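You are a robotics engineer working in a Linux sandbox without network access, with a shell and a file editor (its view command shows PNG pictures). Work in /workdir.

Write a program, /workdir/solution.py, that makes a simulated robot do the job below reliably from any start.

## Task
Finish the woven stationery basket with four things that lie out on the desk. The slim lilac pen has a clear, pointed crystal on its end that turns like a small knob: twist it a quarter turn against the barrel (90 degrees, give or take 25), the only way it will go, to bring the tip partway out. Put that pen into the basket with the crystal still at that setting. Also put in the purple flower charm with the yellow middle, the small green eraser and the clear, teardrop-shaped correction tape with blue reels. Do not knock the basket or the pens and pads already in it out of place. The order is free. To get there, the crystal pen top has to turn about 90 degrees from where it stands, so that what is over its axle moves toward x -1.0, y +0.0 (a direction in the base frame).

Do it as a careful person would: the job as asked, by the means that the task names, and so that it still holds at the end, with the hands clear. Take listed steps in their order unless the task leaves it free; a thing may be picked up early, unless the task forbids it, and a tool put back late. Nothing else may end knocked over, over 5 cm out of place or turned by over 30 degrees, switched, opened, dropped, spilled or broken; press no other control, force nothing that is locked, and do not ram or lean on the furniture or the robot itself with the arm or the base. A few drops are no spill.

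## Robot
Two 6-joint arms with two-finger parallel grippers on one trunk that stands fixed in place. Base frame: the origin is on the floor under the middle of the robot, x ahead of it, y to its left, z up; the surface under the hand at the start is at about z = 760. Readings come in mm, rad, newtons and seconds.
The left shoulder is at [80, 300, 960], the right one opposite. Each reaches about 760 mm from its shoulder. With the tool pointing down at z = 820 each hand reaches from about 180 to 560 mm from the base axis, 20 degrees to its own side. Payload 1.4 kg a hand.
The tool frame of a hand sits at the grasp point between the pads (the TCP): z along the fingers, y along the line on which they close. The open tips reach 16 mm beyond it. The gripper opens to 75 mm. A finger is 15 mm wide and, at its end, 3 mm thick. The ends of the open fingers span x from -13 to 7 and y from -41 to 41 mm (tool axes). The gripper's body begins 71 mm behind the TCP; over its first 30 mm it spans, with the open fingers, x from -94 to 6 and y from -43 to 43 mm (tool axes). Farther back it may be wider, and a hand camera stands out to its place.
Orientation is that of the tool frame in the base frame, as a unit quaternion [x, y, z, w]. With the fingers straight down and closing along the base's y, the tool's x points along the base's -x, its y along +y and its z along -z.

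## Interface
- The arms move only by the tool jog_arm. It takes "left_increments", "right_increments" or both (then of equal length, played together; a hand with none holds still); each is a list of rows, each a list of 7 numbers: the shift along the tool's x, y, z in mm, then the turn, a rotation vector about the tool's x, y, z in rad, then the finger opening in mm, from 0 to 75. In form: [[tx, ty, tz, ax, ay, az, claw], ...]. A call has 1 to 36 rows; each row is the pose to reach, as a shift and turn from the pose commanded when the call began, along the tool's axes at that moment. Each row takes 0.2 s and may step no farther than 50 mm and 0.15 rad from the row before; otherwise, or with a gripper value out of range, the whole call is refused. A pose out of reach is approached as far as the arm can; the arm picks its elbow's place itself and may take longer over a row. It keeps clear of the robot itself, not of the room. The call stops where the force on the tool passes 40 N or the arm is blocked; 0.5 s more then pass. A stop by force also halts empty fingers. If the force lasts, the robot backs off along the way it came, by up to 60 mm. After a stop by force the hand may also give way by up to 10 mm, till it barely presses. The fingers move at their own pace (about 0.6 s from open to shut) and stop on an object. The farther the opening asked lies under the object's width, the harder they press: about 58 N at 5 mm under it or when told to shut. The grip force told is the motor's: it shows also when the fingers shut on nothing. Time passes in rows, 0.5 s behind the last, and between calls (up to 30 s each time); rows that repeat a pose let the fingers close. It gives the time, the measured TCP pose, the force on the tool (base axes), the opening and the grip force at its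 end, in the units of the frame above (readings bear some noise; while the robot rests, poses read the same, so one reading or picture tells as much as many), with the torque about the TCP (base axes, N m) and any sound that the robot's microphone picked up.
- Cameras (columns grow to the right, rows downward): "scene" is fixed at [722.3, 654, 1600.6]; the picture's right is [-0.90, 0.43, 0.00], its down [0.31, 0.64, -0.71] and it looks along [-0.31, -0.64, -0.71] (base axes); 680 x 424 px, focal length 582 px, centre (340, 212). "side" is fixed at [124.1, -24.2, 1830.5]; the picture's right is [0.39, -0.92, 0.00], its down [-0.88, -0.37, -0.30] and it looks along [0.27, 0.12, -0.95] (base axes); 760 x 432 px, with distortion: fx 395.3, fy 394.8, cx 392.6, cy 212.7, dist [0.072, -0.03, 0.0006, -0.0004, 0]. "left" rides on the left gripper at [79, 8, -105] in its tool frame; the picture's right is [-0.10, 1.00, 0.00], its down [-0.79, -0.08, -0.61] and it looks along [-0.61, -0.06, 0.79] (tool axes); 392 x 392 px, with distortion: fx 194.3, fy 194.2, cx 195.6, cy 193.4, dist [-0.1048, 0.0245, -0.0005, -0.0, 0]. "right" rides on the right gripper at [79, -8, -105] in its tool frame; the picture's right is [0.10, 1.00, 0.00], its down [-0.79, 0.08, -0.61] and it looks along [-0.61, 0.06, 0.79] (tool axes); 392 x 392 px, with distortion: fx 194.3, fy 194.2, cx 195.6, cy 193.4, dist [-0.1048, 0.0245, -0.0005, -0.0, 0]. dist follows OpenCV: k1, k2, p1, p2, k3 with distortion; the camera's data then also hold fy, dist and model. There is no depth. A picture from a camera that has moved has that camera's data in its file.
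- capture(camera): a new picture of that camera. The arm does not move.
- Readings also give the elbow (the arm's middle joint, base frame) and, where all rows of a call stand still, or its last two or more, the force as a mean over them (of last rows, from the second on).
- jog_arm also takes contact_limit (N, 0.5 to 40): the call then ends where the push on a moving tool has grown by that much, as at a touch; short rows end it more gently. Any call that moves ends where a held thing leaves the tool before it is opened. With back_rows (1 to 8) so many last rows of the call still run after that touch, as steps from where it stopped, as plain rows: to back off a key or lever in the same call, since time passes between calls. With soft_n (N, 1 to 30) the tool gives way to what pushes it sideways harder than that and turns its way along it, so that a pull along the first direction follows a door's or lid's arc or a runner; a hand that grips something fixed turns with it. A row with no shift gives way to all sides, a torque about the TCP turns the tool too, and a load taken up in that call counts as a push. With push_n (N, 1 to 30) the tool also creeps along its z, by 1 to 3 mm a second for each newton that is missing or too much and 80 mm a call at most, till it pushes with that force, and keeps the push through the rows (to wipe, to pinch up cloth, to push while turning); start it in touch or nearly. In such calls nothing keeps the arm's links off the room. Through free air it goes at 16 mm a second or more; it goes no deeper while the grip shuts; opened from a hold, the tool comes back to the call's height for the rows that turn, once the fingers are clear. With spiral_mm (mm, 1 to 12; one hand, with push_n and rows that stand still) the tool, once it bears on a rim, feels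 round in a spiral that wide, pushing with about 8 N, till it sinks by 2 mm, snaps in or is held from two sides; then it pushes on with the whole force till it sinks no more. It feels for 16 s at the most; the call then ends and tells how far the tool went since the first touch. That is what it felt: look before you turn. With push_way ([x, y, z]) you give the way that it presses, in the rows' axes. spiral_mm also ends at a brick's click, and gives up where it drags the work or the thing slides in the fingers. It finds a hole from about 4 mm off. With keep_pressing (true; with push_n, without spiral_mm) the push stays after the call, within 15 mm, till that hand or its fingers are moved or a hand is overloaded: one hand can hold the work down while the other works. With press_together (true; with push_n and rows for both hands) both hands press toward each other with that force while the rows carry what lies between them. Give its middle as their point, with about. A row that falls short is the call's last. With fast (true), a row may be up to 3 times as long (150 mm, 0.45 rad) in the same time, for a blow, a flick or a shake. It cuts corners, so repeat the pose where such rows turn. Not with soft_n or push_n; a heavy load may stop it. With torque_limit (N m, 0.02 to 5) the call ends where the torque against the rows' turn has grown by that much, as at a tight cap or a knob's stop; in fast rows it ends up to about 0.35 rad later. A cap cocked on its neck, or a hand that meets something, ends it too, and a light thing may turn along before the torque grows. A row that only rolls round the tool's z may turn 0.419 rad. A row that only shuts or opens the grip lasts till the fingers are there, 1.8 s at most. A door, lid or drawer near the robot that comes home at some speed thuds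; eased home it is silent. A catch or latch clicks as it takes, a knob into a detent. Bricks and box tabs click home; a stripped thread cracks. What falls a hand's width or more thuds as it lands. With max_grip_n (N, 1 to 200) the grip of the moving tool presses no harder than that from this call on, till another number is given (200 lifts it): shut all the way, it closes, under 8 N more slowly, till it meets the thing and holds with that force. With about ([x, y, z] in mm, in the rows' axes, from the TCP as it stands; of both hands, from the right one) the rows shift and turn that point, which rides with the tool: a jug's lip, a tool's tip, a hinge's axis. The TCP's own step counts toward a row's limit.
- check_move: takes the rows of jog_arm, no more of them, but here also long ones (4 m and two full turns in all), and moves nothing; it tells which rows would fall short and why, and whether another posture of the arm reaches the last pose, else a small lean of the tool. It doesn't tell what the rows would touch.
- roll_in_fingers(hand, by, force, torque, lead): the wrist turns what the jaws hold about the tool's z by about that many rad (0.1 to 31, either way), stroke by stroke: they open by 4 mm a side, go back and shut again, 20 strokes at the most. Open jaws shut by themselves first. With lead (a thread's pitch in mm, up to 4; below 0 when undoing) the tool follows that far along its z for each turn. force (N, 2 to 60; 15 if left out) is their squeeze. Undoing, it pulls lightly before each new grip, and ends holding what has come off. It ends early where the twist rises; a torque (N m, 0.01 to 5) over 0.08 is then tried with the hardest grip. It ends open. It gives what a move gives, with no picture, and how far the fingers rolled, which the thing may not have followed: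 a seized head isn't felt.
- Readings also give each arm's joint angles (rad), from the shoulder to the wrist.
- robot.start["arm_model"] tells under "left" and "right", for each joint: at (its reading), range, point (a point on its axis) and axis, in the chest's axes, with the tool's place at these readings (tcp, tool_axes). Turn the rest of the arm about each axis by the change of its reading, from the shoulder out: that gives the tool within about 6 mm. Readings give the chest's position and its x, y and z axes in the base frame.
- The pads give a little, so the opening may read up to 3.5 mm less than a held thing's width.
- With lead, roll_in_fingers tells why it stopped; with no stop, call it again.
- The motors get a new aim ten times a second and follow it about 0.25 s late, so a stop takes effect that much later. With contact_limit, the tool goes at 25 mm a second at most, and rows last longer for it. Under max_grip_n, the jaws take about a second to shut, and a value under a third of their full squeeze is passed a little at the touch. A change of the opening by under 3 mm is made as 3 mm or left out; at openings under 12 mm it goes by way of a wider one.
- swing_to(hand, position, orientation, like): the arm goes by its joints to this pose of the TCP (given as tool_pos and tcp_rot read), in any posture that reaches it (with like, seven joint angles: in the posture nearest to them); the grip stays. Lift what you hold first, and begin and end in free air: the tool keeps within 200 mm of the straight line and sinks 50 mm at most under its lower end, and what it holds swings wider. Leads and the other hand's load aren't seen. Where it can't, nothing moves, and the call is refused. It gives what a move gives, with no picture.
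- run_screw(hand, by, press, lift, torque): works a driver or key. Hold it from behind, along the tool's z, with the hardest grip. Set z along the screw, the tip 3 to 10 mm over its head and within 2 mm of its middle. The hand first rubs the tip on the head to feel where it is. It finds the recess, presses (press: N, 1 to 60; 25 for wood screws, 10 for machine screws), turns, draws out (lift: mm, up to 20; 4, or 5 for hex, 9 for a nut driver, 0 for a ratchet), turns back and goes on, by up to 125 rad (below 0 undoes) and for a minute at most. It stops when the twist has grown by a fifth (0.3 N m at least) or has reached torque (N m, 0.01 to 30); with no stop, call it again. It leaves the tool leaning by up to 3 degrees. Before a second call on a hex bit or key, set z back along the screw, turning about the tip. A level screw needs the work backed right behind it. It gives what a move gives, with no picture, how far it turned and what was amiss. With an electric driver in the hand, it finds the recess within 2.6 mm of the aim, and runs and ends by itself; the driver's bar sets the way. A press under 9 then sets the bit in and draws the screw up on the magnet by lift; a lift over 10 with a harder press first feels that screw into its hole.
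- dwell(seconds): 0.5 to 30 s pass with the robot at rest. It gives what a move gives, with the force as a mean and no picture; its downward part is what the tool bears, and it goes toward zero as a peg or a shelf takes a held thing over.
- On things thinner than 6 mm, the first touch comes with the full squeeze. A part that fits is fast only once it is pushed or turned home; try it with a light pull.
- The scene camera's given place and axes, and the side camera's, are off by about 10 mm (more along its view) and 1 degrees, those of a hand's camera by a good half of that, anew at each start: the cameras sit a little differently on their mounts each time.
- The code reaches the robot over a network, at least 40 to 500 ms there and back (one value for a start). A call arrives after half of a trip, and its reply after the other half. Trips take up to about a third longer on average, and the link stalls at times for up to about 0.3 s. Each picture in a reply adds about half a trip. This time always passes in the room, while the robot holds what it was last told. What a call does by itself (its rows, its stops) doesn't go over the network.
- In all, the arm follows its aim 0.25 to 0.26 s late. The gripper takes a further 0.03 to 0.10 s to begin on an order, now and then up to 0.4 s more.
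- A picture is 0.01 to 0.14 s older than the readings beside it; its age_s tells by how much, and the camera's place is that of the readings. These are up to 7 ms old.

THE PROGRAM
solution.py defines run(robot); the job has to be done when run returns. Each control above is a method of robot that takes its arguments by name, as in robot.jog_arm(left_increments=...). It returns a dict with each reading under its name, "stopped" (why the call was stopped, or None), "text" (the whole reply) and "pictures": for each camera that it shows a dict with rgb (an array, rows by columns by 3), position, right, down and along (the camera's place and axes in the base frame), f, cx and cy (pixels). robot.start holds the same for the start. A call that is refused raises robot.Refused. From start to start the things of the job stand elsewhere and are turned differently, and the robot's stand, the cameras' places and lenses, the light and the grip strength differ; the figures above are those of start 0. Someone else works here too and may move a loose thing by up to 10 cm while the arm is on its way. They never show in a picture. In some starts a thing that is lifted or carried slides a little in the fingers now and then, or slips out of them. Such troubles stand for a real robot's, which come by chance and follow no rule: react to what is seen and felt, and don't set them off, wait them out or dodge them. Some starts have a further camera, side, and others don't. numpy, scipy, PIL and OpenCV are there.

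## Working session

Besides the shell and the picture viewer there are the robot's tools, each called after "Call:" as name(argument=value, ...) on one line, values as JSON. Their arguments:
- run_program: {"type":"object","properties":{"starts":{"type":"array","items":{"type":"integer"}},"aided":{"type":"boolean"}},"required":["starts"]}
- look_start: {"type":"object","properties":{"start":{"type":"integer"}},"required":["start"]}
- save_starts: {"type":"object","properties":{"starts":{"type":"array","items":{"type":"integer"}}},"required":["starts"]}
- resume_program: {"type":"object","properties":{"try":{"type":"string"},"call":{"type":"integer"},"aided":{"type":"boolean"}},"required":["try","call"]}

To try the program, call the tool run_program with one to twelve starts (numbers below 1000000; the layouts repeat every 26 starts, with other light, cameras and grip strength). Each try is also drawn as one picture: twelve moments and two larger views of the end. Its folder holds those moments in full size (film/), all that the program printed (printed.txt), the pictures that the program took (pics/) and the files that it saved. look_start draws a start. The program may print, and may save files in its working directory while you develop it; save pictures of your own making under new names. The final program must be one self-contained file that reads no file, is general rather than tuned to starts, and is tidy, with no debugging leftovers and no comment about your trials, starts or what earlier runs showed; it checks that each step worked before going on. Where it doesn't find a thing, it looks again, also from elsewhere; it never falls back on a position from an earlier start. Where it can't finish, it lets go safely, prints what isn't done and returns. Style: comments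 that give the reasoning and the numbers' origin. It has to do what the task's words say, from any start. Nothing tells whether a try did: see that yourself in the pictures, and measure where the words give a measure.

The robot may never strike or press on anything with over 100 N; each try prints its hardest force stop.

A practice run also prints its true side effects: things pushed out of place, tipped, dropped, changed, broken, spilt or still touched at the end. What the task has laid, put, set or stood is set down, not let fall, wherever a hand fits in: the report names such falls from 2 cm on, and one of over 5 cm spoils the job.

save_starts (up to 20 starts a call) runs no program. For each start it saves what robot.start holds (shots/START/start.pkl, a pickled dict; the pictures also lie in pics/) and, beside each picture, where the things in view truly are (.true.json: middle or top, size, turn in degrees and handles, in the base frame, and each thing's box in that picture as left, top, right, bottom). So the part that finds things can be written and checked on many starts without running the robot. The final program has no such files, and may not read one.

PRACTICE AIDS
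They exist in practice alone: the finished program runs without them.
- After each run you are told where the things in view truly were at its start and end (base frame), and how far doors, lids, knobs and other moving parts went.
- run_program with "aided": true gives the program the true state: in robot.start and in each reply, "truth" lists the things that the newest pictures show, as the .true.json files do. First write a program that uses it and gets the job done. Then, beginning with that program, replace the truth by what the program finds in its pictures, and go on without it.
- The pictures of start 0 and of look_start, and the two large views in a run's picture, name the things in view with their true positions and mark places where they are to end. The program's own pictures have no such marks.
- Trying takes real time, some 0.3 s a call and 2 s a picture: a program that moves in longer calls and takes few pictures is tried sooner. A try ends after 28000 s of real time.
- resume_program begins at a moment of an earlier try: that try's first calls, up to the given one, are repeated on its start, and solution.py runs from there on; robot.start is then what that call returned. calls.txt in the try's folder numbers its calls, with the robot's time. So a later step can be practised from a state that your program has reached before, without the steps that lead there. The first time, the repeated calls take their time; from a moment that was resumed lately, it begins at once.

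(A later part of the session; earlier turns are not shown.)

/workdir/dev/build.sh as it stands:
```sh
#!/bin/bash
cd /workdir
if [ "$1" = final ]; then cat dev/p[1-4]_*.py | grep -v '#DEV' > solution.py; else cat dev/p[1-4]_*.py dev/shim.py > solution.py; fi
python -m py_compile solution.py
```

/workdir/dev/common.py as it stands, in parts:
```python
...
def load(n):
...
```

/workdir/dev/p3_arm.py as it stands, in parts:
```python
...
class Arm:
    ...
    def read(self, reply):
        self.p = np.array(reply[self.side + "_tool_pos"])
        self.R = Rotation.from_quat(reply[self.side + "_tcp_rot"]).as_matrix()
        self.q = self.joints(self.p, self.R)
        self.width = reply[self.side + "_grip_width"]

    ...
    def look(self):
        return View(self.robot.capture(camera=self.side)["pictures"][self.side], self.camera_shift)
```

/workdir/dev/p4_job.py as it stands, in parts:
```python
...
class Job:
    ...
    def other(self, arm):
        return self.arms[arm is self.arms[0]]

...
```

```bash
cd /workdir; cat dev/p2_see.py
```

```text
# ------------------------------------------------------------------ seeing

class View:
    """A picture with its camera's place, as three tints per pixel.

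    The tints are logarithms: purple against green, blue against amber, and
    brightness. Exposure and colour cast then only add constants, which drop
    out when the desk's own tints are taken away.
    """

    def __init__(self, picture, shift=np.zeros(3)):
        self.axes = np.array([picture["right"], picture["down"], picture["along"]])
        self.position = np.array(picture["position"]) + shift @ self.axes
        self.focal = np.array([picture["f"], picture.get("fy", picture["f"])])
        self.centre = np.array([picture["cx"], picture["cy"]]) - 0.5
        self.k1, self.k2 = picture.get("dist", (0.0, 0.0))[:2]
        smooth = cv2.GaussianBlur(picture["rgb"].astype(np.float32), (0, 0), 0.9)
        r, g, b = cv2.split(np.log(smooth + 6))  # the 6 tames the grain in shadows
        self.tints = np.dstack([(r + b) / 2 - g, b - r, g])

    def sample(self, points):
        """The tints at a 2-D array of points in the room; NaN outside the picture."""
        c = (points - self.position) @ self.axes.T
        n = c[..., :2] / np.maximum(c[..., 2:], 1e-3)
        r2 = np.minimum((n * n).sum(-1, keepdims=True), 4)
        pixels = self.centre + self.focal * n * (1 + self.k1 * r2 + self.k2 * r2 * r2)
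        return cv2.remap(self.tints, np.clip(pixels, -9, 9999).astype(np.float32), None,
                         cv2.INTER_LINEAR, borderValue=(np.nan,) * 3)


def best_offset(score, rounds, dimensions):
    """Maximise score(offsets) over ever finer grids, given as (half width, step)."""
    best = np.zeros(3)
    for half, step in rounds:
        axes = [steps(half, step)] * dimensions + [[0.0]] * (3 - dimensions)
        offsets = best + np.array(list(product(*axes)))
        scores = score(offsets[:, None], step)
        best = offsets[scores.argmax()]
    return best, scores.max()


def fit_fingers(view, p, R):
    """How far the camera sits from its stated place, judged by the open fingers.

    The dark fingers' edges, traced from pictures, are moved until the picture
    is brighter just outside them than just inside. Returns the camera's shift
    in its own axes and the contrast found.
    """
    z, knots = np.linspace(-36, 12, 25), (-36, -20, 0, 12)
    inner = np.column_stack([np.interp(z, knots, (-37, -29, -16, -3.5)), np.full(25, 37.5), z])
    outer = np.column_stack([np.full(25, 5.5), np.interp(z, knots, (57, 49.7, 43.6, 42)), z])
    edges = p + np.vstack([inner, outer, inner * (1, -1, 1), outer * (1, -1, 1)]) @ R.T
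    outward = np.repeat((-1, 1, 1, -1), 25)[:, None] * R[:, 1]

    def contrast(shifts, step):
        gap = (0.7 + 0.7 * step) * outward
        rise = view.sample(edges - shifts + gap) - view.sample(edges - shifts - gap)
        return np.nan_to_num(rise[..., 2]).mean(1)

    shift, score = best_offset(contrast, ((21, 3), (4, 1), (1, 0.25)), 3)
    return view.axes @ shift, score


def fit_basket(view):
    """The basket's middle, from the front half of its outline, or None.

    The weave is more amber and brighter than the desk. Seen at a slant, the
    foot of the wall stands out beyond the rim on the near side.
    """
    ahead = np.array([680.0, 0.0, RIM_Z])
    angles = np.radians(np.arange(80, 281, 2))
    outward = np.column_stack([np.cos(angles), np.sin(angles), 0 * angles])
    scale = (view.position[2] - RIM_Z) / (view.position[2] - DESK - 5)

    def outline(offsets, step):
        middles = ahead + offsets
        foot = scale * FOOT_RADIUS + (1 - scale) * ((view.position - middles) * outward).sum(-1)
        radius = np.maximum(RIM_RADIUS, foot)[..., None]
        inside, outside = (view.sample(middles + (radius + gap) * outward)
                           for gap in (-3 - step, 3 + step))
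        return np.clip(np.nan_to_num((inside - outside) @ (0, -2.5, 1)), -1, 1).mean(1)

    offset, score = best_offset(outline, ((270, 6), (9, 1.5)), 2)
    return ahead + offset if score > 0.35 else None


def disc(radius):
    return cv2.getStructuringElement(cv2.MORPH_ELLIPSE, (2 * radius + 1,) * 2)


def blobs(mask):
    """Each patch of a 1 mm grid: cells about its middle, middle, axis, length, width."""
    closed = cv2.morphologyEx(mask.astype(np.uint8), cv2.MORPH_CLOSE, disc(3))
    labels, _ = ndimage.label(ndimage.binary_fill_holes(closed))
    for label, box in enumerate(ndimage.find_objects(labels), 1):
        cells = np.argwhere(labels[box] == label) + (box[0].start, box[1].start)
        if len(cells) > 120:
            middle = cells.mean(0)
            spread, axes = np.linalg.eigh(np.cov(cells.T))
            width, length = np.sqrt(12 * spread + 1)  # of a rectangle with this spread
            yield cells - middle, middle, axes[:, 1], length, width


def misfit(*ratios):
    return np.abs(np.log(ratios)).max()


# The finders take the desk's tints on a 1 mm grid. Their thresholds are half
# of each thing's tint; their sizes are those of its patch in a clear view.

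def find_eraser(purple, blue, bright):
    for _, middle, axis, length, width in blobs(purple < -0.3):
        yield Sighting(misfit(length / 36, width / 27), middle, axis)


def find_charm(purple, blue, bright):
    for cells, middle, _, length, width in blobs(purple > 0.06):
        # With five petals the fifth moment points along one. A grip across
        # that line has a petal's side under each pad.
        petal = np.angle(((cells @ (1, 1j)) ** 5).sum()) / 5
        yield Sighting(misfit(length / 44, width / 42), middle, np.array([np.cos(petal), np.sin(petal)]))


def find_pen(purple, blue, bright):
    spots = cv2.blur(bright, (7, 7)) - cv2.blur(bright, (29, 29))
    for _, middle, axis, length, width in blobs(purple > 0.11):
        # The axis is to point at the crystal, a bright spot 17 mm beyond one end.
        ends = middle + np.outer((1, -1), (length / 2 + 17) * axis)
        ahead, behind = ndimage.map_coordinates(spots, ends.T, order=1)
        axis = axis * np.sign(ahead - behind)
        # Only the first 81 mm from the tip stay still when the crystal turns,
        # so the grip is 60 mm from the tip: 6 mm short of the lilac's middle.
        if abs(ahead - behind) > 0.15:
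            yield Sighting(misfit(length / 133, (width / 11) ** 0.4), middle - 6 * axis, axis)


def find_tape(purple, blue, bright):
    blue = np.minimum(blue, cv2.morphologyEx(blue, cv2.MORPH_TOPHAT, disc(16)) + 0.05)
    hub, ring = np.pad(disc(4), 6), disc(10) - np.pad(disc(6), 4)
    reels = cv2.filter2D(0.6 * blue - bright, -1, hub / hub.sum() - ring / ring.sum())
    for _, middle, axis, length, width in blobs((blue > 0.3) & (np.abs(purple) < 0.1)):
        # The case is widest, and is gripped, at the cream reel with the blue hub.
        near = np.linalg.norm(np.indices(reels.shape).T - middle, axis=-1).T < 33
        reel = np.unravel_index((reels * near).argmax(), reels.shape)
        if reels[reel] > 0.22:
            yield Sighting(misfit(length / 48, width / 15) / 2.5, reel, axis * np.sign(axis @ (middle - reel)))


FINDERS = {"pen": find_pen, "tape": find_tape, "eraser": find_eraser, "charm": find_charm}


def find(view, name, basket, around, half):
    """The best sighting of a thing on the desk within `half` of a place, or None."""
    x, y = np.meshgrid(around[0] + steps(half, 1), around[1] + steps(half, 1), indexing="ij")
    points = np.dstack([x, y, np.full_like(x, DESK + (4 if name == "pen" else 8))])
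    tints = view.sample(points)
    # Leave out what is not desk: the robot, the far side, and all that is seen
    # through the basket, whose contents come in the same colours.
    desk = np.isfinite(tints[..., 0]) & (x > 140) & (x < basket[0] - 30)
    for z in (770, 840, 920):
        share = min((z - DESK) / (view.position[2] - DESK), 1)
        desk &= np.hypot(*(points + share * (view.position - points) - basket).T[:2]).T > 170
    if not desk.any():
        return None
    dark = desk & (tints[..., 2] <= np.median(tints[desk, 2]))
    tints = np.where(desk[..., None], tints - np.median(tints[dark], 0), 0)
    best = min(FINDERS[name](*cv2.split(tints.astype(np.float32))), key=lambda s: s.misfit, default=None)
    if best is None:
        return None
    return Sighting(best.misfit, np.array([*(points[0, 0, :2] + best.grip), DESK]), np.array([*best.axis, 0.0]))


def locate_pen(views, crystal, axis):
    """A held pen's crystal and axis, from views of it round that axis, or None.

    `crystal` and `axis` are where they are expected. The clear crystal hardly
    shows, so this goes by the lilac shaft: each view gives a ray to the
    shaft's end and a plane through its length.
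    """
    ends, planes = [], []
    for view in views:
        sheet = np.array([axis, unit(np.cross(axis, crystal - view.position))])
        corner = crystal + (-110, -50) @ sheet
        purple = view.sample(corner + np.indices((160, 101)).transpose(1, 2, 0) @ sheet)[..., 0]
        shafts = [(len(cells), cells, middle, along * np.sign(along[0]))
                  for cells, middle, along, length, width in blobs(purple - np.nanmedian(purple) > 0.13)
                  if length > 25 and width < 18 and abs(along[0]) > 0.8]
        if not shafts:
            continue
        _, cells, middle, along = max(shafts, key=lambda shaft: shaft[2][0])
        end = corner + (middle + along * np.percentile(cells @ along, 99)) @ sheet
        ray = unit(end - view.position)
        ends.append((np.eye(3) - np.outer(ray, ray), view.position))
        planes.append(unit(np.cross(ray, along @ sheet)))
        DEV.note = (len(cells), (end - crystal) @ sheet.T, along); print('   shaft', *DEV.note)  #DEV
    if len(ends) < 2:
        return None
    end = np.linalg.solve(sum(off for off, _ in ends), sum(off @ camera for off, camera in ends))
    print('   residuals', [np.linalg.norm(off @ (end - camera)) for off, camera in ends])  #DEV
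    if max(np.linalg.norm(off @ (end - camera)) for off, camera in ends) > 8:
        return None
    found = np.linalg.svd(planes)[2][2]
    found *= np.sign(found @ axis)
    return end + 22 * found, found
```

```bash
cd /workdir; cat dev/p3_arm.py
```

```text
# ------------------------------------------------------------------ moving

class Arm:
    """One arm with its gripper and camera.

    Moves are planned in joint angles: azimuth, lift, elbow bend, and the
    wrist's pitch, yaw and roll. jog_arm takes steps from the last command, so
    the command is tracked here as `aim` (where the arm should be) plus `trim`
    (what is added to make up for friction and sag).
    """

    # The ranges of arm_model in these angles; the elbow is kept a little bent.
    LOW = np.array([-2.0, -1.5, 0.12, -1.296, -1.536, -2.059])
    HIGH = np.array([2.0, 2.0, 2.80, 1.776, 1.536, 2.059])

    def __init__(self, robot, side):
        self.robot, self.side = robot, side
        self.sign = 1 if side == "left" else -1
        model = robot.start["arm_model"][side]
        point, tool = np.array(model["point"]), np.array(model["tool_axes"])
        wrist = point[6] + tool[2] * np.dot(point[5] - point[6], tool[2])
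        self.shoulder = np.array([*point[0, :2], point[1, 2]]) + robot.start["chest position"]
        self.offset = np.linalg.norm((point[1] - point[0])[:2])
        self.links = np.linalg.norm([point[3] - point[1], point[4] - point[3], wrist - point[4]], axis=1)
        self.tcp = tool @ (model["tcp"] - wrist)
        self.opening = 75.0
        self.held = None  # the name of what it holds
        self.load = np.zeros((0, 3))  # that thing's tail and head, in the tool frame
        self.camera_shift = np.zeros(3)
        self.read(robot.start)
        self.sync()

    def joints(self, p, R):
        x, z = R[..., 0], R[..., 2]
        wrist = p - R @ self.tcp - self.shoulder
        azimuth = np.arctan2(wrist[..., 1], wrist[..., 0])
        out = np.stack([np.cos(azimuth), np.sin(azimuth), 0 * azimuth], -1)
        yaw = np.arcsin(np.clip(np.sum(z * np.cross(UP, out), -1), -1, 1))
        pitch = np.arctan2(np.sum(z * out, -1), z[..., 2] + 0 * azimuth) % (2 * np.pi)
        x0 = np.cos(pitch)[..., None] * out - np.sin(pitch)[..., None] * UP
        roll = np.arctan2(np.sum(np.cross(x0, x) * z, -1), np.sum(x0 * x, -1))
        a, b, c = self.links
        r = np.hypot(wrist[..., 0], wrist[..., 1]) - self.offset - c * np.sin(pitch)
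        h = wrist[..., 2] - c * np.cos(pitch)
        # Out of reach, the bend comes out as 0, which is outside its range.
        bend = np.arccos(np.clip((r * r + h * h - a * a - b * b) / (2 * a * b), -1, 1))
        lift = np.arctan2(r, h) - np.arctan2(b * np.sin(bend), a + b * np.cos(bend))
        return np.stack([azimuth, lift, bend, pitch - lift - bend, yaw, roll], -1)

    def pose(self, q):
        out = np.stack([np.cos(q[..., 0]), np.sin(q[..., 0]), 0 * q[..., 0]], -1)
        angles = np.cumsum(q[..., 1:4], -1)[..., None]
        along = np.sin(angles) * out[..., None, :] + np.cos(angles) * UP
        wrist = self.shoulder + self.offset * out + self.links @ along
        yaw, roll, side = q[..., 4:5], q[..., 5:6], np.cross(UP, out)
        z = np.cos(yaw) * along[..., 2, :] + np.sin(yaw) * side
        x0 = np.cross(side, along[..., 2, :])
        x = np.cos(roll) * x0 + np.sin(roll) * np.cross(z, x0)
        R = np.stack([x, np.cross(z, x), z], -1)
        return wrist + R @ self.tcp, R

    def slack(self, q):
        """The least angle between a joint and the end of its range."""
        return np.minimum(q - self.LOW, self.HIGH - q).min(-1)

    def bearing(self, p):
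        return np.arctan2(p[1] - self.shoulder[1], p[0] - self.shoulder[0])

    def stance(self, azimuth, radius, z, tilt):
        """Joints for a TCP so placed about the shoulder, the fingers leaning outward."""
        p = np.array([*(self.shoulder[:2] + radius * np.array([np.cos(azimuth), np.sin(azimuth)])), z])
        return self.joints(p, Rotation.from_euler("ZY", [azimuth, np.pi - tilt]).as_matrix())

    def read(self, reply):
        self.p = np.array(reply[self.side + "_tool_pos"])
        self.R = Rotation.from_quat(reply[self.side + "_tcp_rot"]).as_matrix()
        self.q = self.joints(self.p, self.R)
        self.width = reply[self.side + "_grip_width"]

    def sync(self):
        """Make the command known again, by commanding the pose that is read."""
        self.aim, self.trim = self.q, np.zeros(6)
        self.read(self.robot.swing_to(hand=self.side, position=self.p.tolist(),
                                      orientation=Rotation.from_matrix(self.R).as_quat().tolist()))

    def send(self, commands, **options):
        last = self.aim + self.trim
        for rows in np.array_split(commands, -(-len(commands) // 30)):
            (p0, R0), (p, R) = self.pose(last), self.pose(rows)
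            increments = np.column_stack([(p - p0) @ R0, Rotation.from_matrix(R0.T @ R).as_rotvec(),
                                          np.full(len(rows), self.opening)])
            reply = self.robot.jog_arm(**{self.side + "_increments": increments.tolist()}, **options)
            self.read(reply)
            if reply["stopped"]:
                self.sync()
                raise Trouble(f"the {self.side} arm stopped: {reply['stopped']}")
            last = rows[-1]

    def follow(self, path, trim=None, step=25.0):
        """Go through joint angles, `step` mm or a like turn to the row, and come to rest."""
        if self.slack(path[-1]) < 0:
            raise Trouble(f"a pose is out of the {self.side} arm's reach")
        trim = self.trim if trim is None else trim
        path = np.vstack([self.aim, path])
        path = np.clip(path + np.linspace(self.trim, trim, len(path)), self.LOW, self.HIGH)
        p, R = self.pose(path)
        turns = Rotation.from_matrix(R[:-1].transpose(0, 2, 1) @ R[1:]).magnitude()
        way = np.maximum(np.linalg.norm(np.diff(p, axis=0), axis=1), 250 * turns)
        rows = np.r_[0, np.cumsum(way / step + 1e-9)]
        at = np.r_[np.linspace(0, rows[-1], int(rows[-1]) + 2)[1:], rows[-1]]
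        commands = np.column_stack([np.interp(at, rows, angles) for angles in path.T])
        self.send(commands)
        self.aim, self.trim = commands[-1] - trim, trim

    def slide(self, p, R=None, step=15.0):
        """Move the TCP along a straight line."""
        p0, R0 = self.pose(self.aim)
        share = np.linspace(0, 1, 21)[1:, None]
        spin = Rotation.from_matrix(R0.T @ (R0 if R is None else R)).as_rotvec()
        self.follow(self.joints(p0 + share * (p - p0), R0 @ Rotation.from_rotvec(share * spin).as_matrix()), step=step)

    def shift(self, by, step=15.0):
        self.slide(self.pose(self.aim)[0] + by, step=step)

    def settle(self):
        """Add to the command what friction and sag keep the joints short of the aim."""
        for _ in range(3):
            if np.linalg.norm(self.p - self.pose(self.aim)[0]) < 1.5:
                break
            self.follow(self.aim[None], np.clip(self.trim + 0.8 * (self.aim - self.q), -0.05, 0.05))

    def stay(self, rows, **options):
        self.send(np.array([self.aim + self.trim] * rows), **options)

    def grip(self, opening, squeeze=200.0):
        self.opening = float(np.clip(opening, 0, 75))
        self.stay(6, max_grip_n=squeeze)

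    def touch_down(self, rows):
        """Creep straight down until the tool bears lightly on what is under it."""
        self.stay(rows, push_n=2.0, push_way=(-UP @ self.R).tolist())

    def hull(self):
        return np.vstack([hand_points(self.width), self.load])

    def look(self):
        return View(self.robot.capture(camera=self.side)["pictures"][self.side], self.camera_shift)
```

```bash
cd /workdir; cat dev/p4_job.py; cat dev/common.py
```

```text
# ----------------------------------------------------------------- the job

class Job:
    def __init__(self, robot):
        self.robot = robot
        self.arms = [Arm(robot, "left"), Arm(robot, "right")]
        self.basket = None
        self.seen = {}  # the latest sighting of each thing
        self.spots = []  # where things have been set down in the basket

    def other(self, arm):
        return self.arms[arm is self.arms[0]]

    def travel(self, arm, goal, gap=25.0):
        """Go to these joint angles, arching over the basket as far as needed."""
        share = np.linspace(0, 1, 41)[1:, None]
        hull = arm.hull()
        for arch in np.arange(0, 0.8, 0.05):
            path = arm.aim + share * (goal - arm.aim)
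            path[:, 1] -= arch * np.sin(np.pi * share[:, 0]) ** 0.7 * (share[:, 0] < 1)
            if self.basket is None:
                break
            room = clearance(*arm.pose(path), hull, self.basket)
            if room.min() >= min(gap, room[0], room[-1]) - 2:
                break
        else:
            raise Trouble("there is no clear way past the basket")
        arm.follow(path, np.zeros(6))

    def park(self, arm):
        self.travel(arm, arm.stance(0.35 * arm.sign, 290, 940, 0))

    def prepare(self):
        """Find the basket, and each hand camera's true place on its gripper."""
        scene = fit_basket(View(self.robot.start["pictures"]["scene"]))
        places = [] if scene is None else [scene]
        for arm in self.arms:
            self.park(arm)
        for arm in self.arms:
            pictures = [self.robot.start["pictures"][arm.side]]
            for azimuth in (-0.1, -0.45, -0.7):
                self.travel(arm, arm.stance(azimuth * arm.sign, 430, 1000, 0.45))
                pictures.append(self.robot.capture(camera=arm.side)["pictures"][arm.side])
            # In the mean of several pictures the background blurs and the fingers stay sharp.
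            mean = View(pictures[-1])
            mean.tints = np.mean([View(picture).tints for picture in pictures], 0)
            arm.camera_shift, contrast = fit_fingers(mean, arm.p, arm.R)
            fits = [fit_basket(View(picture, arm.camera_shift)) for picture in pictures[1:]]
            print(arm.side, 'shift', arm.camera_shift, contrast, fits)  #DEV
            fits = [fit for fit in fits if fit is not None]
            if fits:
                places.append(np.median(fits, 0))
            self.park(arm)
        self.basket = np.mean(places, 0)
        print('basket', self.basket, places, 'true', DEV.true('woven basket'))  #DEV

    def search(self, name):
        """Sweep the desk with the hand cameras until the thing is seen."""
        arms = self.arms if name in ("charm", "eraser") else self.arms[::-1]
        for (radius, tilt), arm in product(((330, 0.1), (220, 0.0), (430, 0.3)), arms):
            best = None
            for azimuth in (0.45, 0.0, -0.45, -0.85):
                self.travel(arm, arm.stance(azimuth * arm.sign, radius, 940, tilt))
                found = find(arm.look(), name, self.basket, arm.p, 330)
                print('search', name, arm.side, azimuth, found and (found.misfit, found.grip))  #DEV
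                if found and found.misfit < (best.misfit if best else 0.45):
                    best = found
                if best and best.misfit < 0.2:
                    break
            self.park(arm)
            if best:
                return best
        raise Trouble(f"the {name} is not to be seen on the desk")

    def plan_grasp(self, arm, name, seen):
        """The cost and the tool pose of the best grasp with this arm, or None."""
        thing, best = THINGS[name], None
        hull = hand_points(thing.opening)
        p = seen.grip + TIPS * UP
        for way, lean in product(range(thing.ways), np.radians((0, 10, -10, 20, -20, 30, -30, 40, -40))):
            x = turn(UP, 2 * np.pi * way / thing.ways) @ seen.axis
            # Leaning about the closing line keeps both tips on the desk.
            R = frame(-UP, x) @ turn(np.array([0.0, 1.0, 0.0]), lean)
            at = seen.grip + 2 * UP - R @ (0, 0, TIPS - 2)
            slack = arm.slack(arm.joints(at + np.outer((-10, 25), UP), R)).min()
            if slack < 0.04 or clearance(at, R, hull, self.basket) < -3:
                continue
            cost = 3 * abs(lean) + max(0.5 - slack, 0)
            if best is None or cost < best[0]:
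                best = cost, at, R
        return best

    def above(self, arm, p, R, height):
        """Joints for hovering over a grasp, leaning outward where reach demands it."""
        across = turn(UP, arm.bearing(p)) @ (0, -1, 0)
        q = arm.joints(p + height * UP, turn(across, np.radians(range(0, 50, 3))) @ R)
        fits = np.flatnonzero(arm.slack(q) > 0.03)
        if not len(fits):
            raise Trouble("there is no room above the grasp")
        return q[fits[0]]

    def pick(self, arm, name, seen):
        thing = THINGS[name]
        arm.grip(75)
        for height in (85, 85, 85, 22, 22, 22):
            plan = self.plan_grasp(arm, name, seen)
            if plan is None:
                raise Trouble(f"the {name} is out of the {arm.side} arm's reach")
            _, p, R = plan
            if height == 85 and np.linalg.norm(arm.p - p - 85 * UP) < 25:
                continue
            if height == 22 and np.linalg.norm(arm.p - p - 22 * UP) < 3:
                break
            self.travel(arm, self.above(arm, p, R, height)) if height == 85 else arm.slide(p + 22 * UP, R)
            if height == 22: arm.settle()
            seen = find(arm.look(), name, self.basket, seen.grip, 200)
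            print('look', name, height, seen and round(seen.misfit, 2), 'off', None if seen is None else (seen.grip - arm.p) @ arm.R)  #DEV
            if seen is None or seen.misfit > 0.3:
                raise Trouble(f"the {name} is not where it was seen")
        arm.grip(thing.opening)
        arm.touch_down(14)
        print('touched', arm.p, (seen.grip - arm.p) @ arm.R)  #DEV
        arm.grip(0, thing.squeeze)
        print('gripped', arm.width, arm.p)  #DEV
        arm.held = name
        arm.load = np.outer(thing.ends, seen.axis @ R) + (0, 0, 10)
        arm.shift(45 * UP)
        arm.sync()
        print('lifted', arm.width, arm.p, DEV.held(arm))  #DEV
        if abs(arm.width - thing.width) > 6:
            raise Trouble(f"the {name} is not properly in the hand")

    def plan_drop(self, arm, name, load):
        """The cost and the joints of the lowest release over the basket's contents."""
        hull = np.vstack([hand_points(THINGS[name].width + 12), load])
        rolls = [side * roll for side in (1, -1) for roll in (60, 70, 80, 90, 100, 110)]
        angles = np.radians(list(product((-25, -12, 0, 12, 25), range(115, 161, 4), rolls)))
        R = Rotation.from_euler("ZYZ", angles + (arm.bearing(self.basket), 0, 0)).as_matrix()
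        best = None
        for dx, dy in product(range(-70, 11, 10), range(-60, 61, 15)):
            spot = self.basket + (dx, dy, 0)
            p = spot - R @ (0, 0, 10)
            p[:, 2] -= clearance(p, R, hull, self.basket)
            q = arm.joints(p, R)
            height = (p + R @ (0, 0, 10))[:, 2] - CONTENTS_Z
            crowd = sum(max(50 - np.linalg.norm((spot - other)[:2]), 0) for other in self.spots)
            cost = np.where(arm.slack(q) > 0.08, height, np.inf) + 0.15 * crowd + 0.04 * np.hypot(dx + 25, dy - 20)
            i = cost.argmin()
            if best is None or cost[i] < best[0]:
                best = cost[i], q[i], spot, height[i], np.degrees(angles[i])
        return best

    def place(self, arm):
        name = arm.held
        cost, q, spot, height, angles = self.plan_drop(arm, name, arm.load)
        print('drop', name, arm.side, cost, spot - self.basket, height, angles, q)  #DEV
        gate = q - (0, 0.15, 0, 0, 0, 0)
        self.travel(arm, gate)
        arm.settle()
        print('gate', arm.p, DEV.held(arm))  #DEV
        arm.follow(np.linspace(gate, q - (0, 0.02, 0, 0, 0, 0), 10), step=12)
        print('low', arm.p, arm.p - arm.pose(arm.aim)[0], DEV.held(arm))  #DEV
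        arm.touch_down(14)
        print('touched', arm.p, arm.p - arm.pose(q)[0], DEV.held(arm))  #DEV
        arm.sync()
        arm.shift(8 * UP)
        print('eased', arm.p, DEV.held(arm))  #DEV
        arm.grip(arm.width + 12)
        print('open', arm.p, DEV.held(arm))  #DEV
        arm.held, arm.load = None, np.zeros((0, 3))
        self.spots.append(spot)
        arm.shift(-30 * arm.R[:, 2] + 15 * UP, step=8)
        print('back', arm.p, DEV.thing(name), 'rel', DEV.thing(name) - DEV.true('woven basket'))  #DEV
        arm.follow(np.linspace(arm.aim, arm.aim - (0, 0.13, 0, 0, 0, 0), 10))
        self.park(arm)

    def twist(self, holder):
        twister = self.other(holder)
        azimuth, rise = np.radians(105) * -holder.sign, np.radians(63)
        axis = np.array([np.cos(azimuth) * np.cos(rise), np.sin(azimuth) * np.cos(rise), np.sin(rise)])
        crystal = np.array([300.0, 30.0 * holder.sign, 940.0])
        down = unit(axis * axis[2] - UP)
        R = frame(down, axis * np.sign(holder.load[1, 0]))
        self.travel(holder, holder.joints(crystal - 87 * axis - 12 * down, R))
        holder.settle()
        holder.look()
        print('presented', DEV.held(holder), DEV.true('crystal pen top') - crystal)  #DEV

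        def rolled(degrees):
            return frame(-axis, turn(-axis, np.radians(degrees)) @ down)

        twister.grip(75)
        self.travel(twister, twister.joints(crystal + 90 * axis, rolled(0)))
        for standoff, rolls in ((45, (50, -50)), (10, (-70, 70, 30))):
            views = []
            for roll in rolls:
                twister.slide(crystal + standoff * axis, rolled(roll))
                twister.settle()
                views.append(twister.look())
            found = locate_pen(views, crystal, axis)
            if found is None:
                raise Trouble("the pen does not show in the other hand")
            print('pen at', found[0] - crystal, np.degrees(found[1] - axis), 'vs true', (found[0] - DEV.crystal()[0]) @ rolled(0), np.degrees(found[1] - DEV.crystal()[1]) @ rolled(0))  #DEV
            crystal, axis = found
        grip = np.array([-3.0, 0.0, -2.0])
        twister.slide(crystal - rolled(30) @ grip, rolled(30))
        twister.settle()
        twister.look()
        print('before', DEV.crystal(), holder.p)  #DEV
        twister.grip(25)
        twister.grip(0, 20)
        twister.look()
        print('closed', twister.width, DEV.crystal(), DEV.last[holder.side + '_tool_pos'])  #DEV
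        for roll in range(15, -61, -15):
            twister.slide(crystal - rolled(roll) @ grip, rolled(roll), step=10)
            print(roll, twister.width, DEV.crystal(), (twister.p - twister.pose(twister.aim)[0]) @ twister.R, np.degrees(twister.q - twister.aim), DEV.last[holder.side + '_grip_width'])  #DEV
        twister.look()
        twister.grip(50)
        holder.look()
        print('open', DEV.crystal())  #DEV
        twister.shift(70 * axis)
        self.park(twister)

    def stow(self, name):
        seen = self.search(name)
        plans = [(self.plan_grasp(arm, name, seen), arm) for arm in self.arms]
        arm = min((plan[0] + np.linalg.norm(arm.shoulder - self.basket) / 100, i) for i, (plan, arm) in enumerate(plans) if plan)[1]
        arm = self.arms[arm]
        self.pick(arm, name, seen)
        if name == "pen":
            self.twist(arm)
        self.place(arm)


def run(robot):
    job = Job(robot)
    job.prepare()
    for name in ('pen',):
        job.stow(name)
import pickle, json, glob, os, numpy as np, cv2
def load(n):
    s=pickle.load(open(f'/workdir/shots/{n}/start.pkl','rb'))
    T={}
    for f in glob.glob(f'/workdir/shots/{n}/pics/*.true.json'):
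        cam=os.path.basename(f).split('_')[1].split('.')[0]
        for t in json.load(open(f))['things']:
            d=T.setdefault(t['name'],dict(t,boxes={}))
            if 'box' in t: d['boxes'][cam]=t['box']
    return s,T
def save(name,rgb):
    cv2.imwrite('/workdir/view/'+name,cv2.cvtColor(rgb,cv2.COLOR_RGB2BGR))
def project(p,X):
    X=np.asarray(X,float)-p['position']
    z=X@p['along'];x=X@p['right']/z;y=X@p['down']/z
    if 'dist' in p:
        k1,k2,p1,p2,k3=p['dist'];r2=x*x+y*y;g=1+k1*r2+k2*r2*r2+k3*r2**3
        x,y=x*g+2*p1*x*y+p2*(r2+2*x*x),y*g+p1*(r2+2*y*y)+2*p2*x*y
    return np.stack([p['f']*x+p['cx'],p.get('fy',p['f'])*y+p['cy']],-1)
def topdown(p,x0,x1,y0,y1,z,res=1.0):
    xs=np.arange(x1,x0,-res);ys=np.arange(y1,y0,-res)
    X,Y=np.meshgrid(xs,ys,indexing='ij')
    uv=project(p,np.stack([X,Y,np.full_like(X,z)],-1)).astype(np.float32)
    return cv2.remap(p['rgb'],uv[...,0]-0.5,uv[...,1]-0.5,cv2.INTER_CUBIC)
def sheet(ims,name,cols=4,scale=1.25,labels=None):
    out=[]
    for i,im in enumerate(ims):
        im=cv2.resize(im,None,fx=scale,fy=scale,interpolation=cv2.INTER_CUBIC) if scale!=1 else im.copy()
        cv2.putText(im,str(labels[i] if labels else i),(4,16),0,0.5,(255,255,0),1); out.append(im)
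    H=max(i.shape[0] for i in out);W=max(i.shape[1] for i in out)
    out=[np.pad(i,((0,H-i.shape[0]),(0,W-i.shape[1]),(0,0))) for i in out]
    while len(out)%cols: out.append(out[0]*0)
    save(name,np.vstack([np.hstack(out[i:i+cols]) for i in range(0,len(out),cols)]))
def rays(p,uv):
    K=np.array([[p['f'],0,p['cx']],[0,p.get('fy',p['f']),p['cy']],[0,0,1]])
    n=cv2.undistortPointsIter(np.asarray(uv,float).reshape(-1,1,2),K,np.asarray(p.get('dist',np.zeros(5)),float),None,None,(3,30,1e-9)).reshape(-1,2)
    return n[:,:1]*p['right']+n[:,1:]*p['down']+p['along']
def caps(run):
    """captures of a run: (call index, tag, camera, picture dict, reply)"""
    d=glob.glob(f'/workdir/runs/{run}_start*')[0] if not os.path.isdir(str(run)) else run
    L=pickle.load(open(d+'/log.pkl','rb'));out=[]
    for i,(name,kw,r,tag) in enumerate(L):
        for c,p in r['pictures'].items():
            f=f'{d}/pics/{i:03d}_{c}.png'
            if os.path.exists(f): out.append((i,tag,c,dict(p,rgb=cv2.imread(f)[...,::-1].copy()),r))
    return out
def caps(run):
    d=glob.glob(f'/workdir/runs/{int(run):03d}_start*')[0]
    L=pickle.load(open(d+'/log.pkl','rb'));out=[]
    files=sorted(glob.glob(d+'/pics/*.png'),key=lambda f:int(os.path.basename(f).split('_')[0]))
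    later=[f for f in files if not os.path.basename(f).startswith('000')]
    for i,(name,kw,r,tag) in enumerate(L):
        for c,p in r['pictures'].items():
            f=f'{d}/pics/000_{c}.png' if i==0 else later.pop(0)
            assert f.endswith(c+'.png')
            out.append((i,tag,c,dict(p,rgb=cv2.imread(f)[...,::-1].copy()),r))
    return out
def caps(d):
    """d like '009_start2'"""
    d='/workdir/runs/'+d if '_' in str(d) else glob.glob(f'/workdir/runs/{int(d):03d}_start*')[0]
    L=pickle.load(open(d+'/log.pkl','rb'));out=[]
    files=sorted(glob.glob(d+'/pics/*.png'),key=lambda f:int(os.path.basename(f).split('_')[0]))
    later=[f for f in files if not os.path.basename(f).startswith('000')]
    for i,(name,kw,r,tag) in enumerate(L):
        for c,p in r['pictures'].items():
            f=f'{d}/pics/000_{c}.png' if i==0 else later.pop(0)
            assert f.endswith(c+'.png')
            out.append((i,tag,c,dict(p,rgb=cv2.imread(f)[...,::-1].copy()),r))
    return out
DATA=['008_start1']+[f'009_start{i}' for i in range(2,10)]
def calview(d,c):
    from see import View
    from scipy.spatial.transform import Rotation
    x=pickle.load(open('/workdir/dev/shift.pkl','rb'))[d,c[2]]
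    v=View(c[3]);v.position=v.position+Rotation.from_quat(c[4][c[2]+'_tcp_rot']).as_matrix()@x
    return v
```

```bash
cd /workdir; ls runs; ls runs/011_start2 runs/011_start2/film; cat runs/011_start2/printed.txt | tail -40; cat runs/011_start2/calls.txt | tail -20
```

```text
003_start0
004_start0
005_start13
006_start13
007_start13
008_start1
009_start2
009_start3
009_start4
009_start5
009_start6
009_start7
009_start8
009_start9
010_start2
011_start2
runs/011_start2:
calls.txt
film
film.png
log.pkl
pics
printed.txt
solution.py

runs/011_start2/film:
00_0s.png
01_7s.png
02_12s.png
03_20s.png
04_26s.png
05_34s.png
06_48s.png
07_53s.png
08_59s.png
09_65s.png
10_71s.png
11_75s.png
left shift [ 1.2 -2.4 -2.5] 0.7088729 [array([699.5, -27. , 828. ]), array([680., -15., 828.]), array([681.5, -16.5, 828. ])]
right shift [-1.6 -0.3 -0.4] 0.66978836 [array([710., -12., 828.]), array([704. ,  -4.5, 828. ]), array([702.5,  -1.5, 828. ])]
basket [695.   -7.5 828. ] [array([699.5,  -1.5, 828. ]), array([681.5, -16.5, 828. ]), array([704. ,  -4.5, 828. ])] true [683.  -5. 809.]
search pen right 0.45 None
search pen right 0.0 (0.053312793664604785, array([ 343.1, -102.2,  760. ]))
look pen 85 0.03 off [-18.7  12.5 103.9]
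look pen 22 0.01 off [ 0.1  4.1 38.1]
look pen 22 0.01 off [-0.2 -1.1 35.7]
touched [329.6 -79.  777.2] [ 4.1  3.  17.1]
gripped 6.2 [331.4 -77.8 777.2]
lifted 6.2 [325.9 -83.6 809.5] #39 true [330. -78. 796.] in tool [-5.8 -4.  13.4] 
   [stopped] 41 stopped in row 8 (right hand): the held thing left the tool; the commanded pose is now the measured one
Traceback (most recent call last):
  File "solution.py", line 729, in run
    _run(p)
    ~~~~^^^
  File "solution.py", line 689, in run
    job.stow(name)
    ~~~~~~~~^^^^^^
  File "solution.py", line 681, in stow
    self.twist(arm)
    ~~~~~~~~~~^^^^^
  File "solution.py", line 634, in twist
    self.travel(holder, holder.joints(crystal - 87 * axis - 12 * down, R))
    ~~~~~~~~~~~^^^^^^^^^^^^^^^^^^^^^^^^^^^^^^^^^^^^^^^^^^^^^^^^^^^^^^^^^^^
  File "solution.py", line 478, in travel
    arm.follow(path, np.zeros(6))
    ~~~~~~~~~~^^^^^^^^^^^^^^^^^^^
  File "solution.py", line 413, in follow
    self.send(commands)
    ~~~~~~~~~^^^^^^^^^^
  File "solution.py", line 397, in send
    raise Trouble(f"the {self.side} arm stopped: {reply['stopped']}")
<run_path>.Trouble: the right arm stopped: stopped in row 8 (right hand): the held thing left the tool; the commanded pose is now the measured one
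23 41.1 s jog_arm
24 43.0 s jog_arm
25 48.0 s jog_arm
26 48.2 s capture
27 50.3 s jog_arm
28 51.5 s jog_arm
29 51.7 s capture
30 53.1 s jog_arm
31 54.2 s jog_arm
32 55.3 s jog_arm
33 56.5 s jog_arm
34 56.7 s capture
35 59.1 s jog_arm
36 62.6 s jog_arm
37 64.9 s jog_arm
38 66.5 s jog_arm
39 67.4 s swing_to
40 71.4 s jog_arm
41 73.6 s jog_arm
42 74.5 s swing_to
```

```bash
cd /workdir; cat > dev/t11.py <<'E'
import sys; sys.path.insert(0,'dev'); sys.path.insert(0,'.')
import pickle, numpy as np
from scipy.spatial.transform import Rotation as Ro
np.set_printoptions(precision=1,suppress=True,linewidth=200)
L=pickle.load(open('runs/011_start2/log.pkl','rb'))
for i in range(34,len(L)):
    n,kw,r,tag=L[i]
    print(i,n,tag,r['right_tool_pos'],np.round(Ro.from_quat(r['right_tcp_rot']).as_matrix()[:,0],2),np.round(Ro.from_quat(r['right_tcp_rot']).as_matrix()[:,2],2),r['right_grip_width'],r['right_gripper_force'],r['right_force'],len(kw.get('right_increments',[])))
    for t in r.get('truth',[]):
        if 'lilac crystal' in t['name'] or 'crystal pen top' in t['name']: print('     ',{k:v for k,v in t.items() if k not in('box',)})
print(L[41][2]['text'])
print(np.array(L[40][1]['right_increments']))
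print(np.array(L[41][1]['right_increments']))
E
python dev/t11.py
```

```text
34 capture  stow>pick>look [325.7, -82.9, 795.7] [-0. -1.  0.] [-0. -0. -1.] 75.0 0.1 [1.2, 0.1, -0.5] 0
      {'name': 'lilac crystal pen', 'centre': [330.0, -73.0, 764.0], 'size': [7.0, 7.0, 81.0], 'yaw': 0.0, 'tilt': 89, 'foot_top_z': [760.0, 769.0]}
      {'name': 'crystal pen top', 'centre': [331.0, -161.0, 766.0], 'moves': 'turns', 'axis': [0.0, -1.0, 0.02], 'pivot': [330.0, -100.0, 765.0], 'now': 0.0, 'shut_open': [0.0, 180.0]}
35 jog_arm  stow>pick>grip>stay>send [325.9, -82.4, 796.6] [-0. -1.  0.] [-0. -0. -1.] 34.2 0.0 [1.6, -0.1, -1.1] 6
      {'name': 'lilac crystal pen', 'centre': [330.0, -73.0, 764.0], 'size': [7.0, 7.0, 81.0], 'yaw': 0.0, 'tilt': 89, 'foot_top_z': [760.0, 769.0]}
      {'name': 'crystal pen top', 'centre': [331.0, -161.0, 766.0], 'moves': 'turns', 'axis': [0.0, -1.0, 0.02], 'pivot': [330.0, -100.0, 765.0], 'now': 0.0, 'shut_open': [0.0, 180.0]}
36 jog_arm  stow>pick>touch_down>stay>send [329.6, -79.0, 777.2] [-0. -1. -0.] [ 0.  0. -1.] 34.2 0.1 [-0.3, 1.4, 4.3] 14
      {'name': 'lilac crystal pen', 'centre': [330.0, -73.0, 764.0], 'size': [7.0, 7.0, 81.0], 'yaw': 0.0, 'tilt': 89, 'foot_top_z': [760.0, 769.0]}
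      {'name': 'crystal pen top', 'centre': [331.0, -161.0, 766.0], 'moves': 'turns', 'axis': [0.0, -1.0, 0.02], 'pivot': [330.0, -100.0, 765.0], 'now': 0.0, 'shut_open': [0.0, 180.0]}
37 jog_arm  stow>pick>grip>stay>send [331.4, -77.8, 777.2] [-0. -1. -0.] [ 0.  0. -1.] 6.2 55.6 [1.2, 0.2, 2.5] 6
      {'name': 'lilac crystal pen', 'centre': [336.0, -73.0, 764.0], 'size': [7.0, 7.0, 81.0], 'yaw': 1.0, 'tilt': 89, 'foot_top_z': [760.0, 769.0]}
      {'name': 'crystal pen top', 'centre': [338.0, -160.0, 766.0], 'moves': 'turns', 'axis': [0.02, -1.0, 0.02], 'pivot': [336.0, -100.0, 765.0], 'now': -0.0, 'shut_open': [0.0, 180.0]}
38 jog_arm  stow>pick>shift>slide>follow>send [325.6, -83.7, 809.9] [-0. -1.  0.] [-0. -0. -1.] 6.2 56.3 [0.9, -0.9, -2.0] 4
      {'name': 'lilac crystal pen', 'centre': [330.0, -78.0, 796.0], 'size': [7.0, 7.0, 81.0], 'yaw': 1.0, 'tilt': 88, 'foot_top_z': [791.0, 801.0]}
      {'name': 'crystal pen top', 'centre': [332.0, -166.0, 800.0], 'moves': 'turns', 'axis': [0.02, -1.0, 0.04], 'pivot': [331.0, -105.0, 797.0], 'now': -0.0, 'shut_open': [0.0, 180.0]}
39 swing_to  stow>pick>sync [325.9, -83.6, 809.5] [-0. -1.  0.] [-0. -0. -1.] 6.2 56.7 [0.5, 0.0, -0.3] 0
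      {'name': 'lilac crystal pen', 'centre': [330.0, -78.0, 796.0], 'size': [7.0, 7.0, 81.0], 'yaw': 1.0, 'tilt': 88, 'foot_top_z': [791.0, 801.0]}
      {'name': 'crystal pen top', 'centre': [332.0, -166.0, 800.0], 'moves': 'turns', 'axis': [0.02, -1.0, 0.04], 'pivot': [331.0, -105.0, 797.0], 'now': -0.0, 'shut_open': [0.0, 180.0]}
40 jog_arm  stow>twist>travel>follow>send [277.3, -72.6, 819.0] [-1.  -0.1  0.2] [-0.3  0.5 -0.8] 6.2 55.4 [2.4, 1.1, -0.3] 16
      {'name': 'lilac crystal pen', 'centre': [291.0, -71.0, 805.0], 'size': [7.0, 7.0, 81.0], 'yaw': -89.0, 'tilt': 75, 'foot_top_z': [790.0, 820.0]}
      {'name': 'crystal pen top', 'centre': [208.0, -85.0, 827.0], 'moves': 'turns', 'axis': [-0.95, -0.15, 0.26], 'pivot': [266.0, -75.0, 812.0], 'now': -0.0, 'shut_open': [0.0, 180.0]}
41 jog_arm  stow>twist>travel>follow>send [290.8, -66.5, 851.1] [-0.7  0.3  0.7] [-0.3  0.7 -0.7] 0.0 40.8 [-0.1, 0.0, 3.2] 15
      {'name': 'lilac crystal pen', 'centre': [303.0, -51.0, 764.0], 'size': [7.0, 7.0, 81.0], 'yaw': -110.0, 'tilt': 90, 'foot_top_z': [759.0, 769.0]}
      {'name': 'crystal pen top', 'centre': [220.0, -21.0, 764.0], 'moves': 'turns', 'axis': [-0.94, 0.34, 0.0], 'pivot': [278.0, -42.0, 764.0], 'now': 0.0, 'shut_open': [0.0, 180.0]}
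42 swing_to  stow>twist>travel>follow>send>sync [290.5, -66.4, 851.4] [-0.7  0.3  0.7] [-0.3  0.7 -0.7] 0.0 41.2 [0.3, 0.5, 0.2] 0
      {'name': 'lilac crystal pen', 'centre': [302.0, -52.0, 764.0], 'size': [7.0, 7.0, 81.0], 'yaw': -112.0, 'tilt': 90, 'foot_top_z': [760.0, 768.0]}
      {'name': 'crystal pen top', 'centre': [220.0, -23.0, 763.0], 'moves': 'turns', 'axis': [-0.94, 0.34, 0.0], 'pivot': [277.0, -43.0, 764.0], 'now': 0.0, 'shut_open': [0.0, 180.0]}
time_s: 73.6
left_tool_pos: [333.7, 400.6, 939.4]
left_tcp_rot: [-0.174, 0.985, 0.001, -0.003]
left_force: [1.3, 1.9, -0.6]
left_torque: [0.03, 0.02, 0.02]
left_grip_width: 75.0
left_gripper_force: 0.1
left_joint angles: [-0.351, 0.258, 0.0, 1.695, 1.194, 1.574, 0.0]
left_elbow: [142.0, 330.2, 1215.0]
right_tool_pos: [290.8, -66.5, 851.1]
right_tcp_rot: [0.303, 0.856, 0.317, -0.273]
right_force: [-0.1, 0.0, 3.2]
right_torque: [-0.09, 0.0, 0.02]
right_grip_width: 0.0
right_gripper_force: 40.8
right_joint angles: [0.318, 0.531, 0.0, 2.096, 0.578, 0.71, 0.967]
right_elbow: [206.1, -251.9, 1188.0]
right joints allow a turn about the tool's z of: [1.047, -3.142]
chest position: [0.0, 0.1, 959.9]
chest axes: [[1.0, 0.0, 0.0], [0.0, 1.0, 0.0], [0.0, 0.0, 1.0]]
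stopped in row 8 (right hand): the held thing left the tool; the commanded pose is now the measured one
[[  1.3   4.    0.4  -0.   -0.    0.1   0. ]
 [  2.4   8.4   1.6  -0.   -0.1   0.2   0. ]
 [  3.2  12.8   2.7  -0.1  -0.1   0.3   0. ]
 [  3.6  17.2   3.6  -0.1  -0.1   0.4   0. ]
 [  3.6  21.5   4.1  -0.1  -0.1   0.5   0. ]
 [  3.3  25.5   4.4  -0.2  -0.1   0.6   0. ]
 [  2.7  29.4   4.3  -0.2  -0.2   0.6   0. ]
 [  1.7  33.    3.8  -0.3  -0.2   0.7   0. ]
 [  0.6  36.3   3.   -0.3  -0.2   0.8   0. ]
 [ -0.8  39.3   1.8  -0.3  -0.2   0.9   0. ]
 [ -2.3  41.9   0.3  -0.4  -0.2   1.    0. ]
 [ -4.   44.1  -1.5  -0.4  -0.2   1.1   0. ]
 [ -5.7  45.9  -3.7  -0.5  -0.2   1.2   0. ]
 [ -7.4  47.3  -6.2  -0.5  -0.2   1.3   0. ]
 [ -9.1  48.2  -8.9  -0.6  -0.2   1.4   0. ]
 [-10.7  48.6 -11.9  -0.6  -0.2   1.4   0. ]]
[[  0.5   2.9  -1.9  -0.    0.    0.1   0. ]
 [  0.6   5.8  -4.2  -0.1   0.    0.2   0. ]
 [  0.4   8.5  -6.9  -0.1   0.    0.3   0. ]
 [ -0.3  11.1  -9.8  -0.1   0.1   0.4   0. ]
 [ -1.3  13.5 -13.1  -0.2   0.1   0.5   0. ]
 [ -2.6  15.6 -16.7  -0.2   0.1   0.6   0. ]
 [ -4.3  17.4 -20.6  -0.2   0.1   0.6   0. ]
 [ -6.3  18.9 -24.7  -0.3   0.1   0.7   0. ]
 [ -8.6  20.  -29.   -0.3   0.2   0.8   0. ]
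 [-11.1  20.7 -33.5  -0.3   0.2   0.9   0. ]
 [-13.9  20.9 -38.2  -0.4   0.2   1.    0. ]
 [-16.8  20.6 -42.8  -0.4   0.3   1.1   0. ]
 [-19.9  19.7 -47.4  -0.4   0.3   1.2   0. ]
 [-22.9  17.9 -51.   -0.5   0.4   1.3   0. ]
 [-22.9  17.9 -51.   -0.5   0.4   1.3   0. ]]
```

View /workdir/runs/011_start2/film.png

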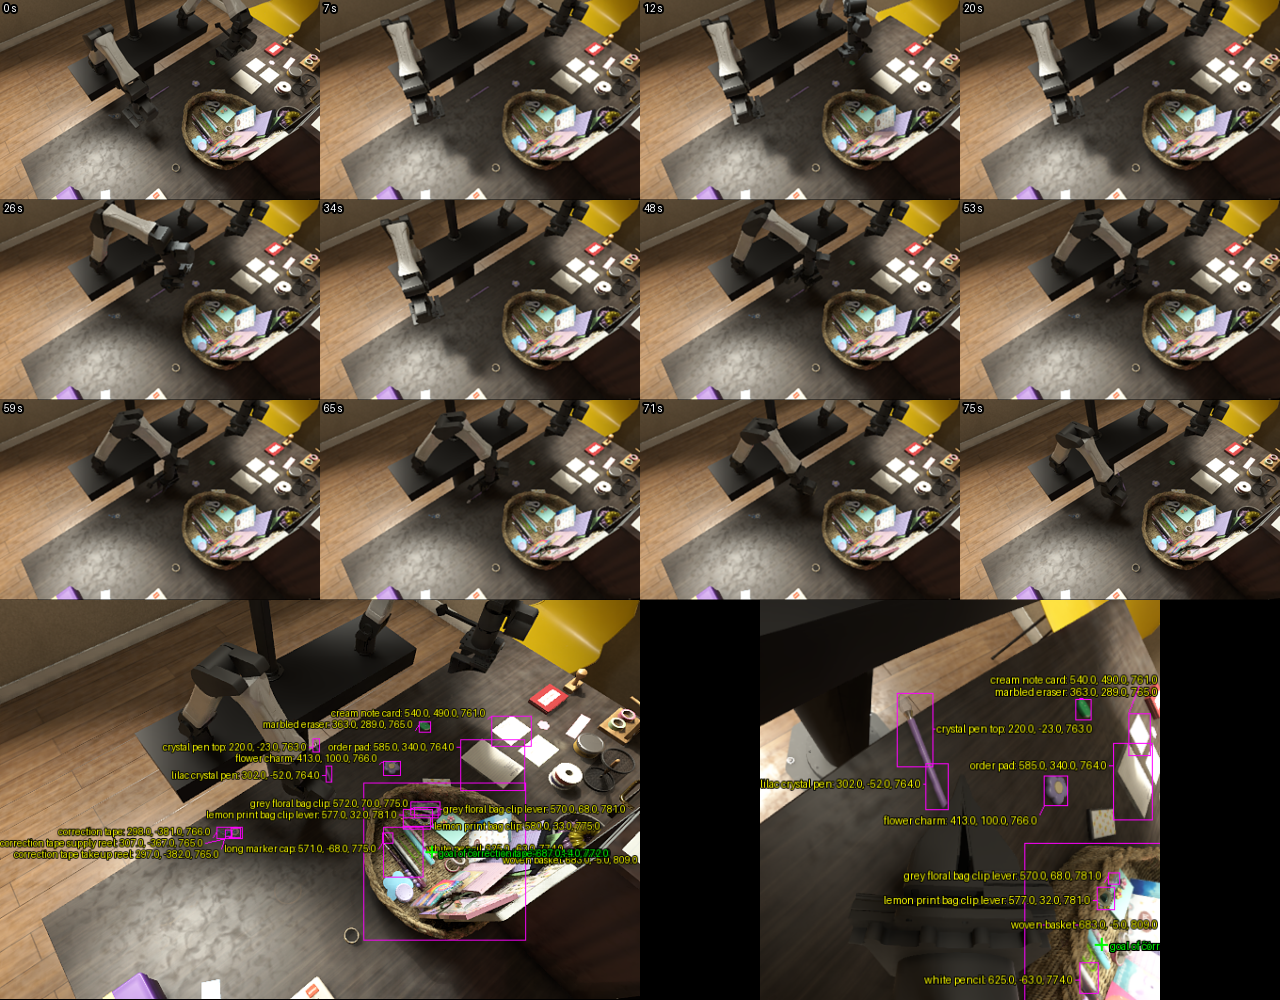

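```bash
cd /workdir; python - <<'E'
import re
s=open('dev/p4_job.py').read()
s=s.replace("""        twister = self.other(holder)
        azimuth, rise""","""        twister = self.other(holder)
        holder.look()
        azimuth, rise""")
open('dev/p4_job.py','w').write(s)
E
dev/build.sh
```

```text
(no output)
```

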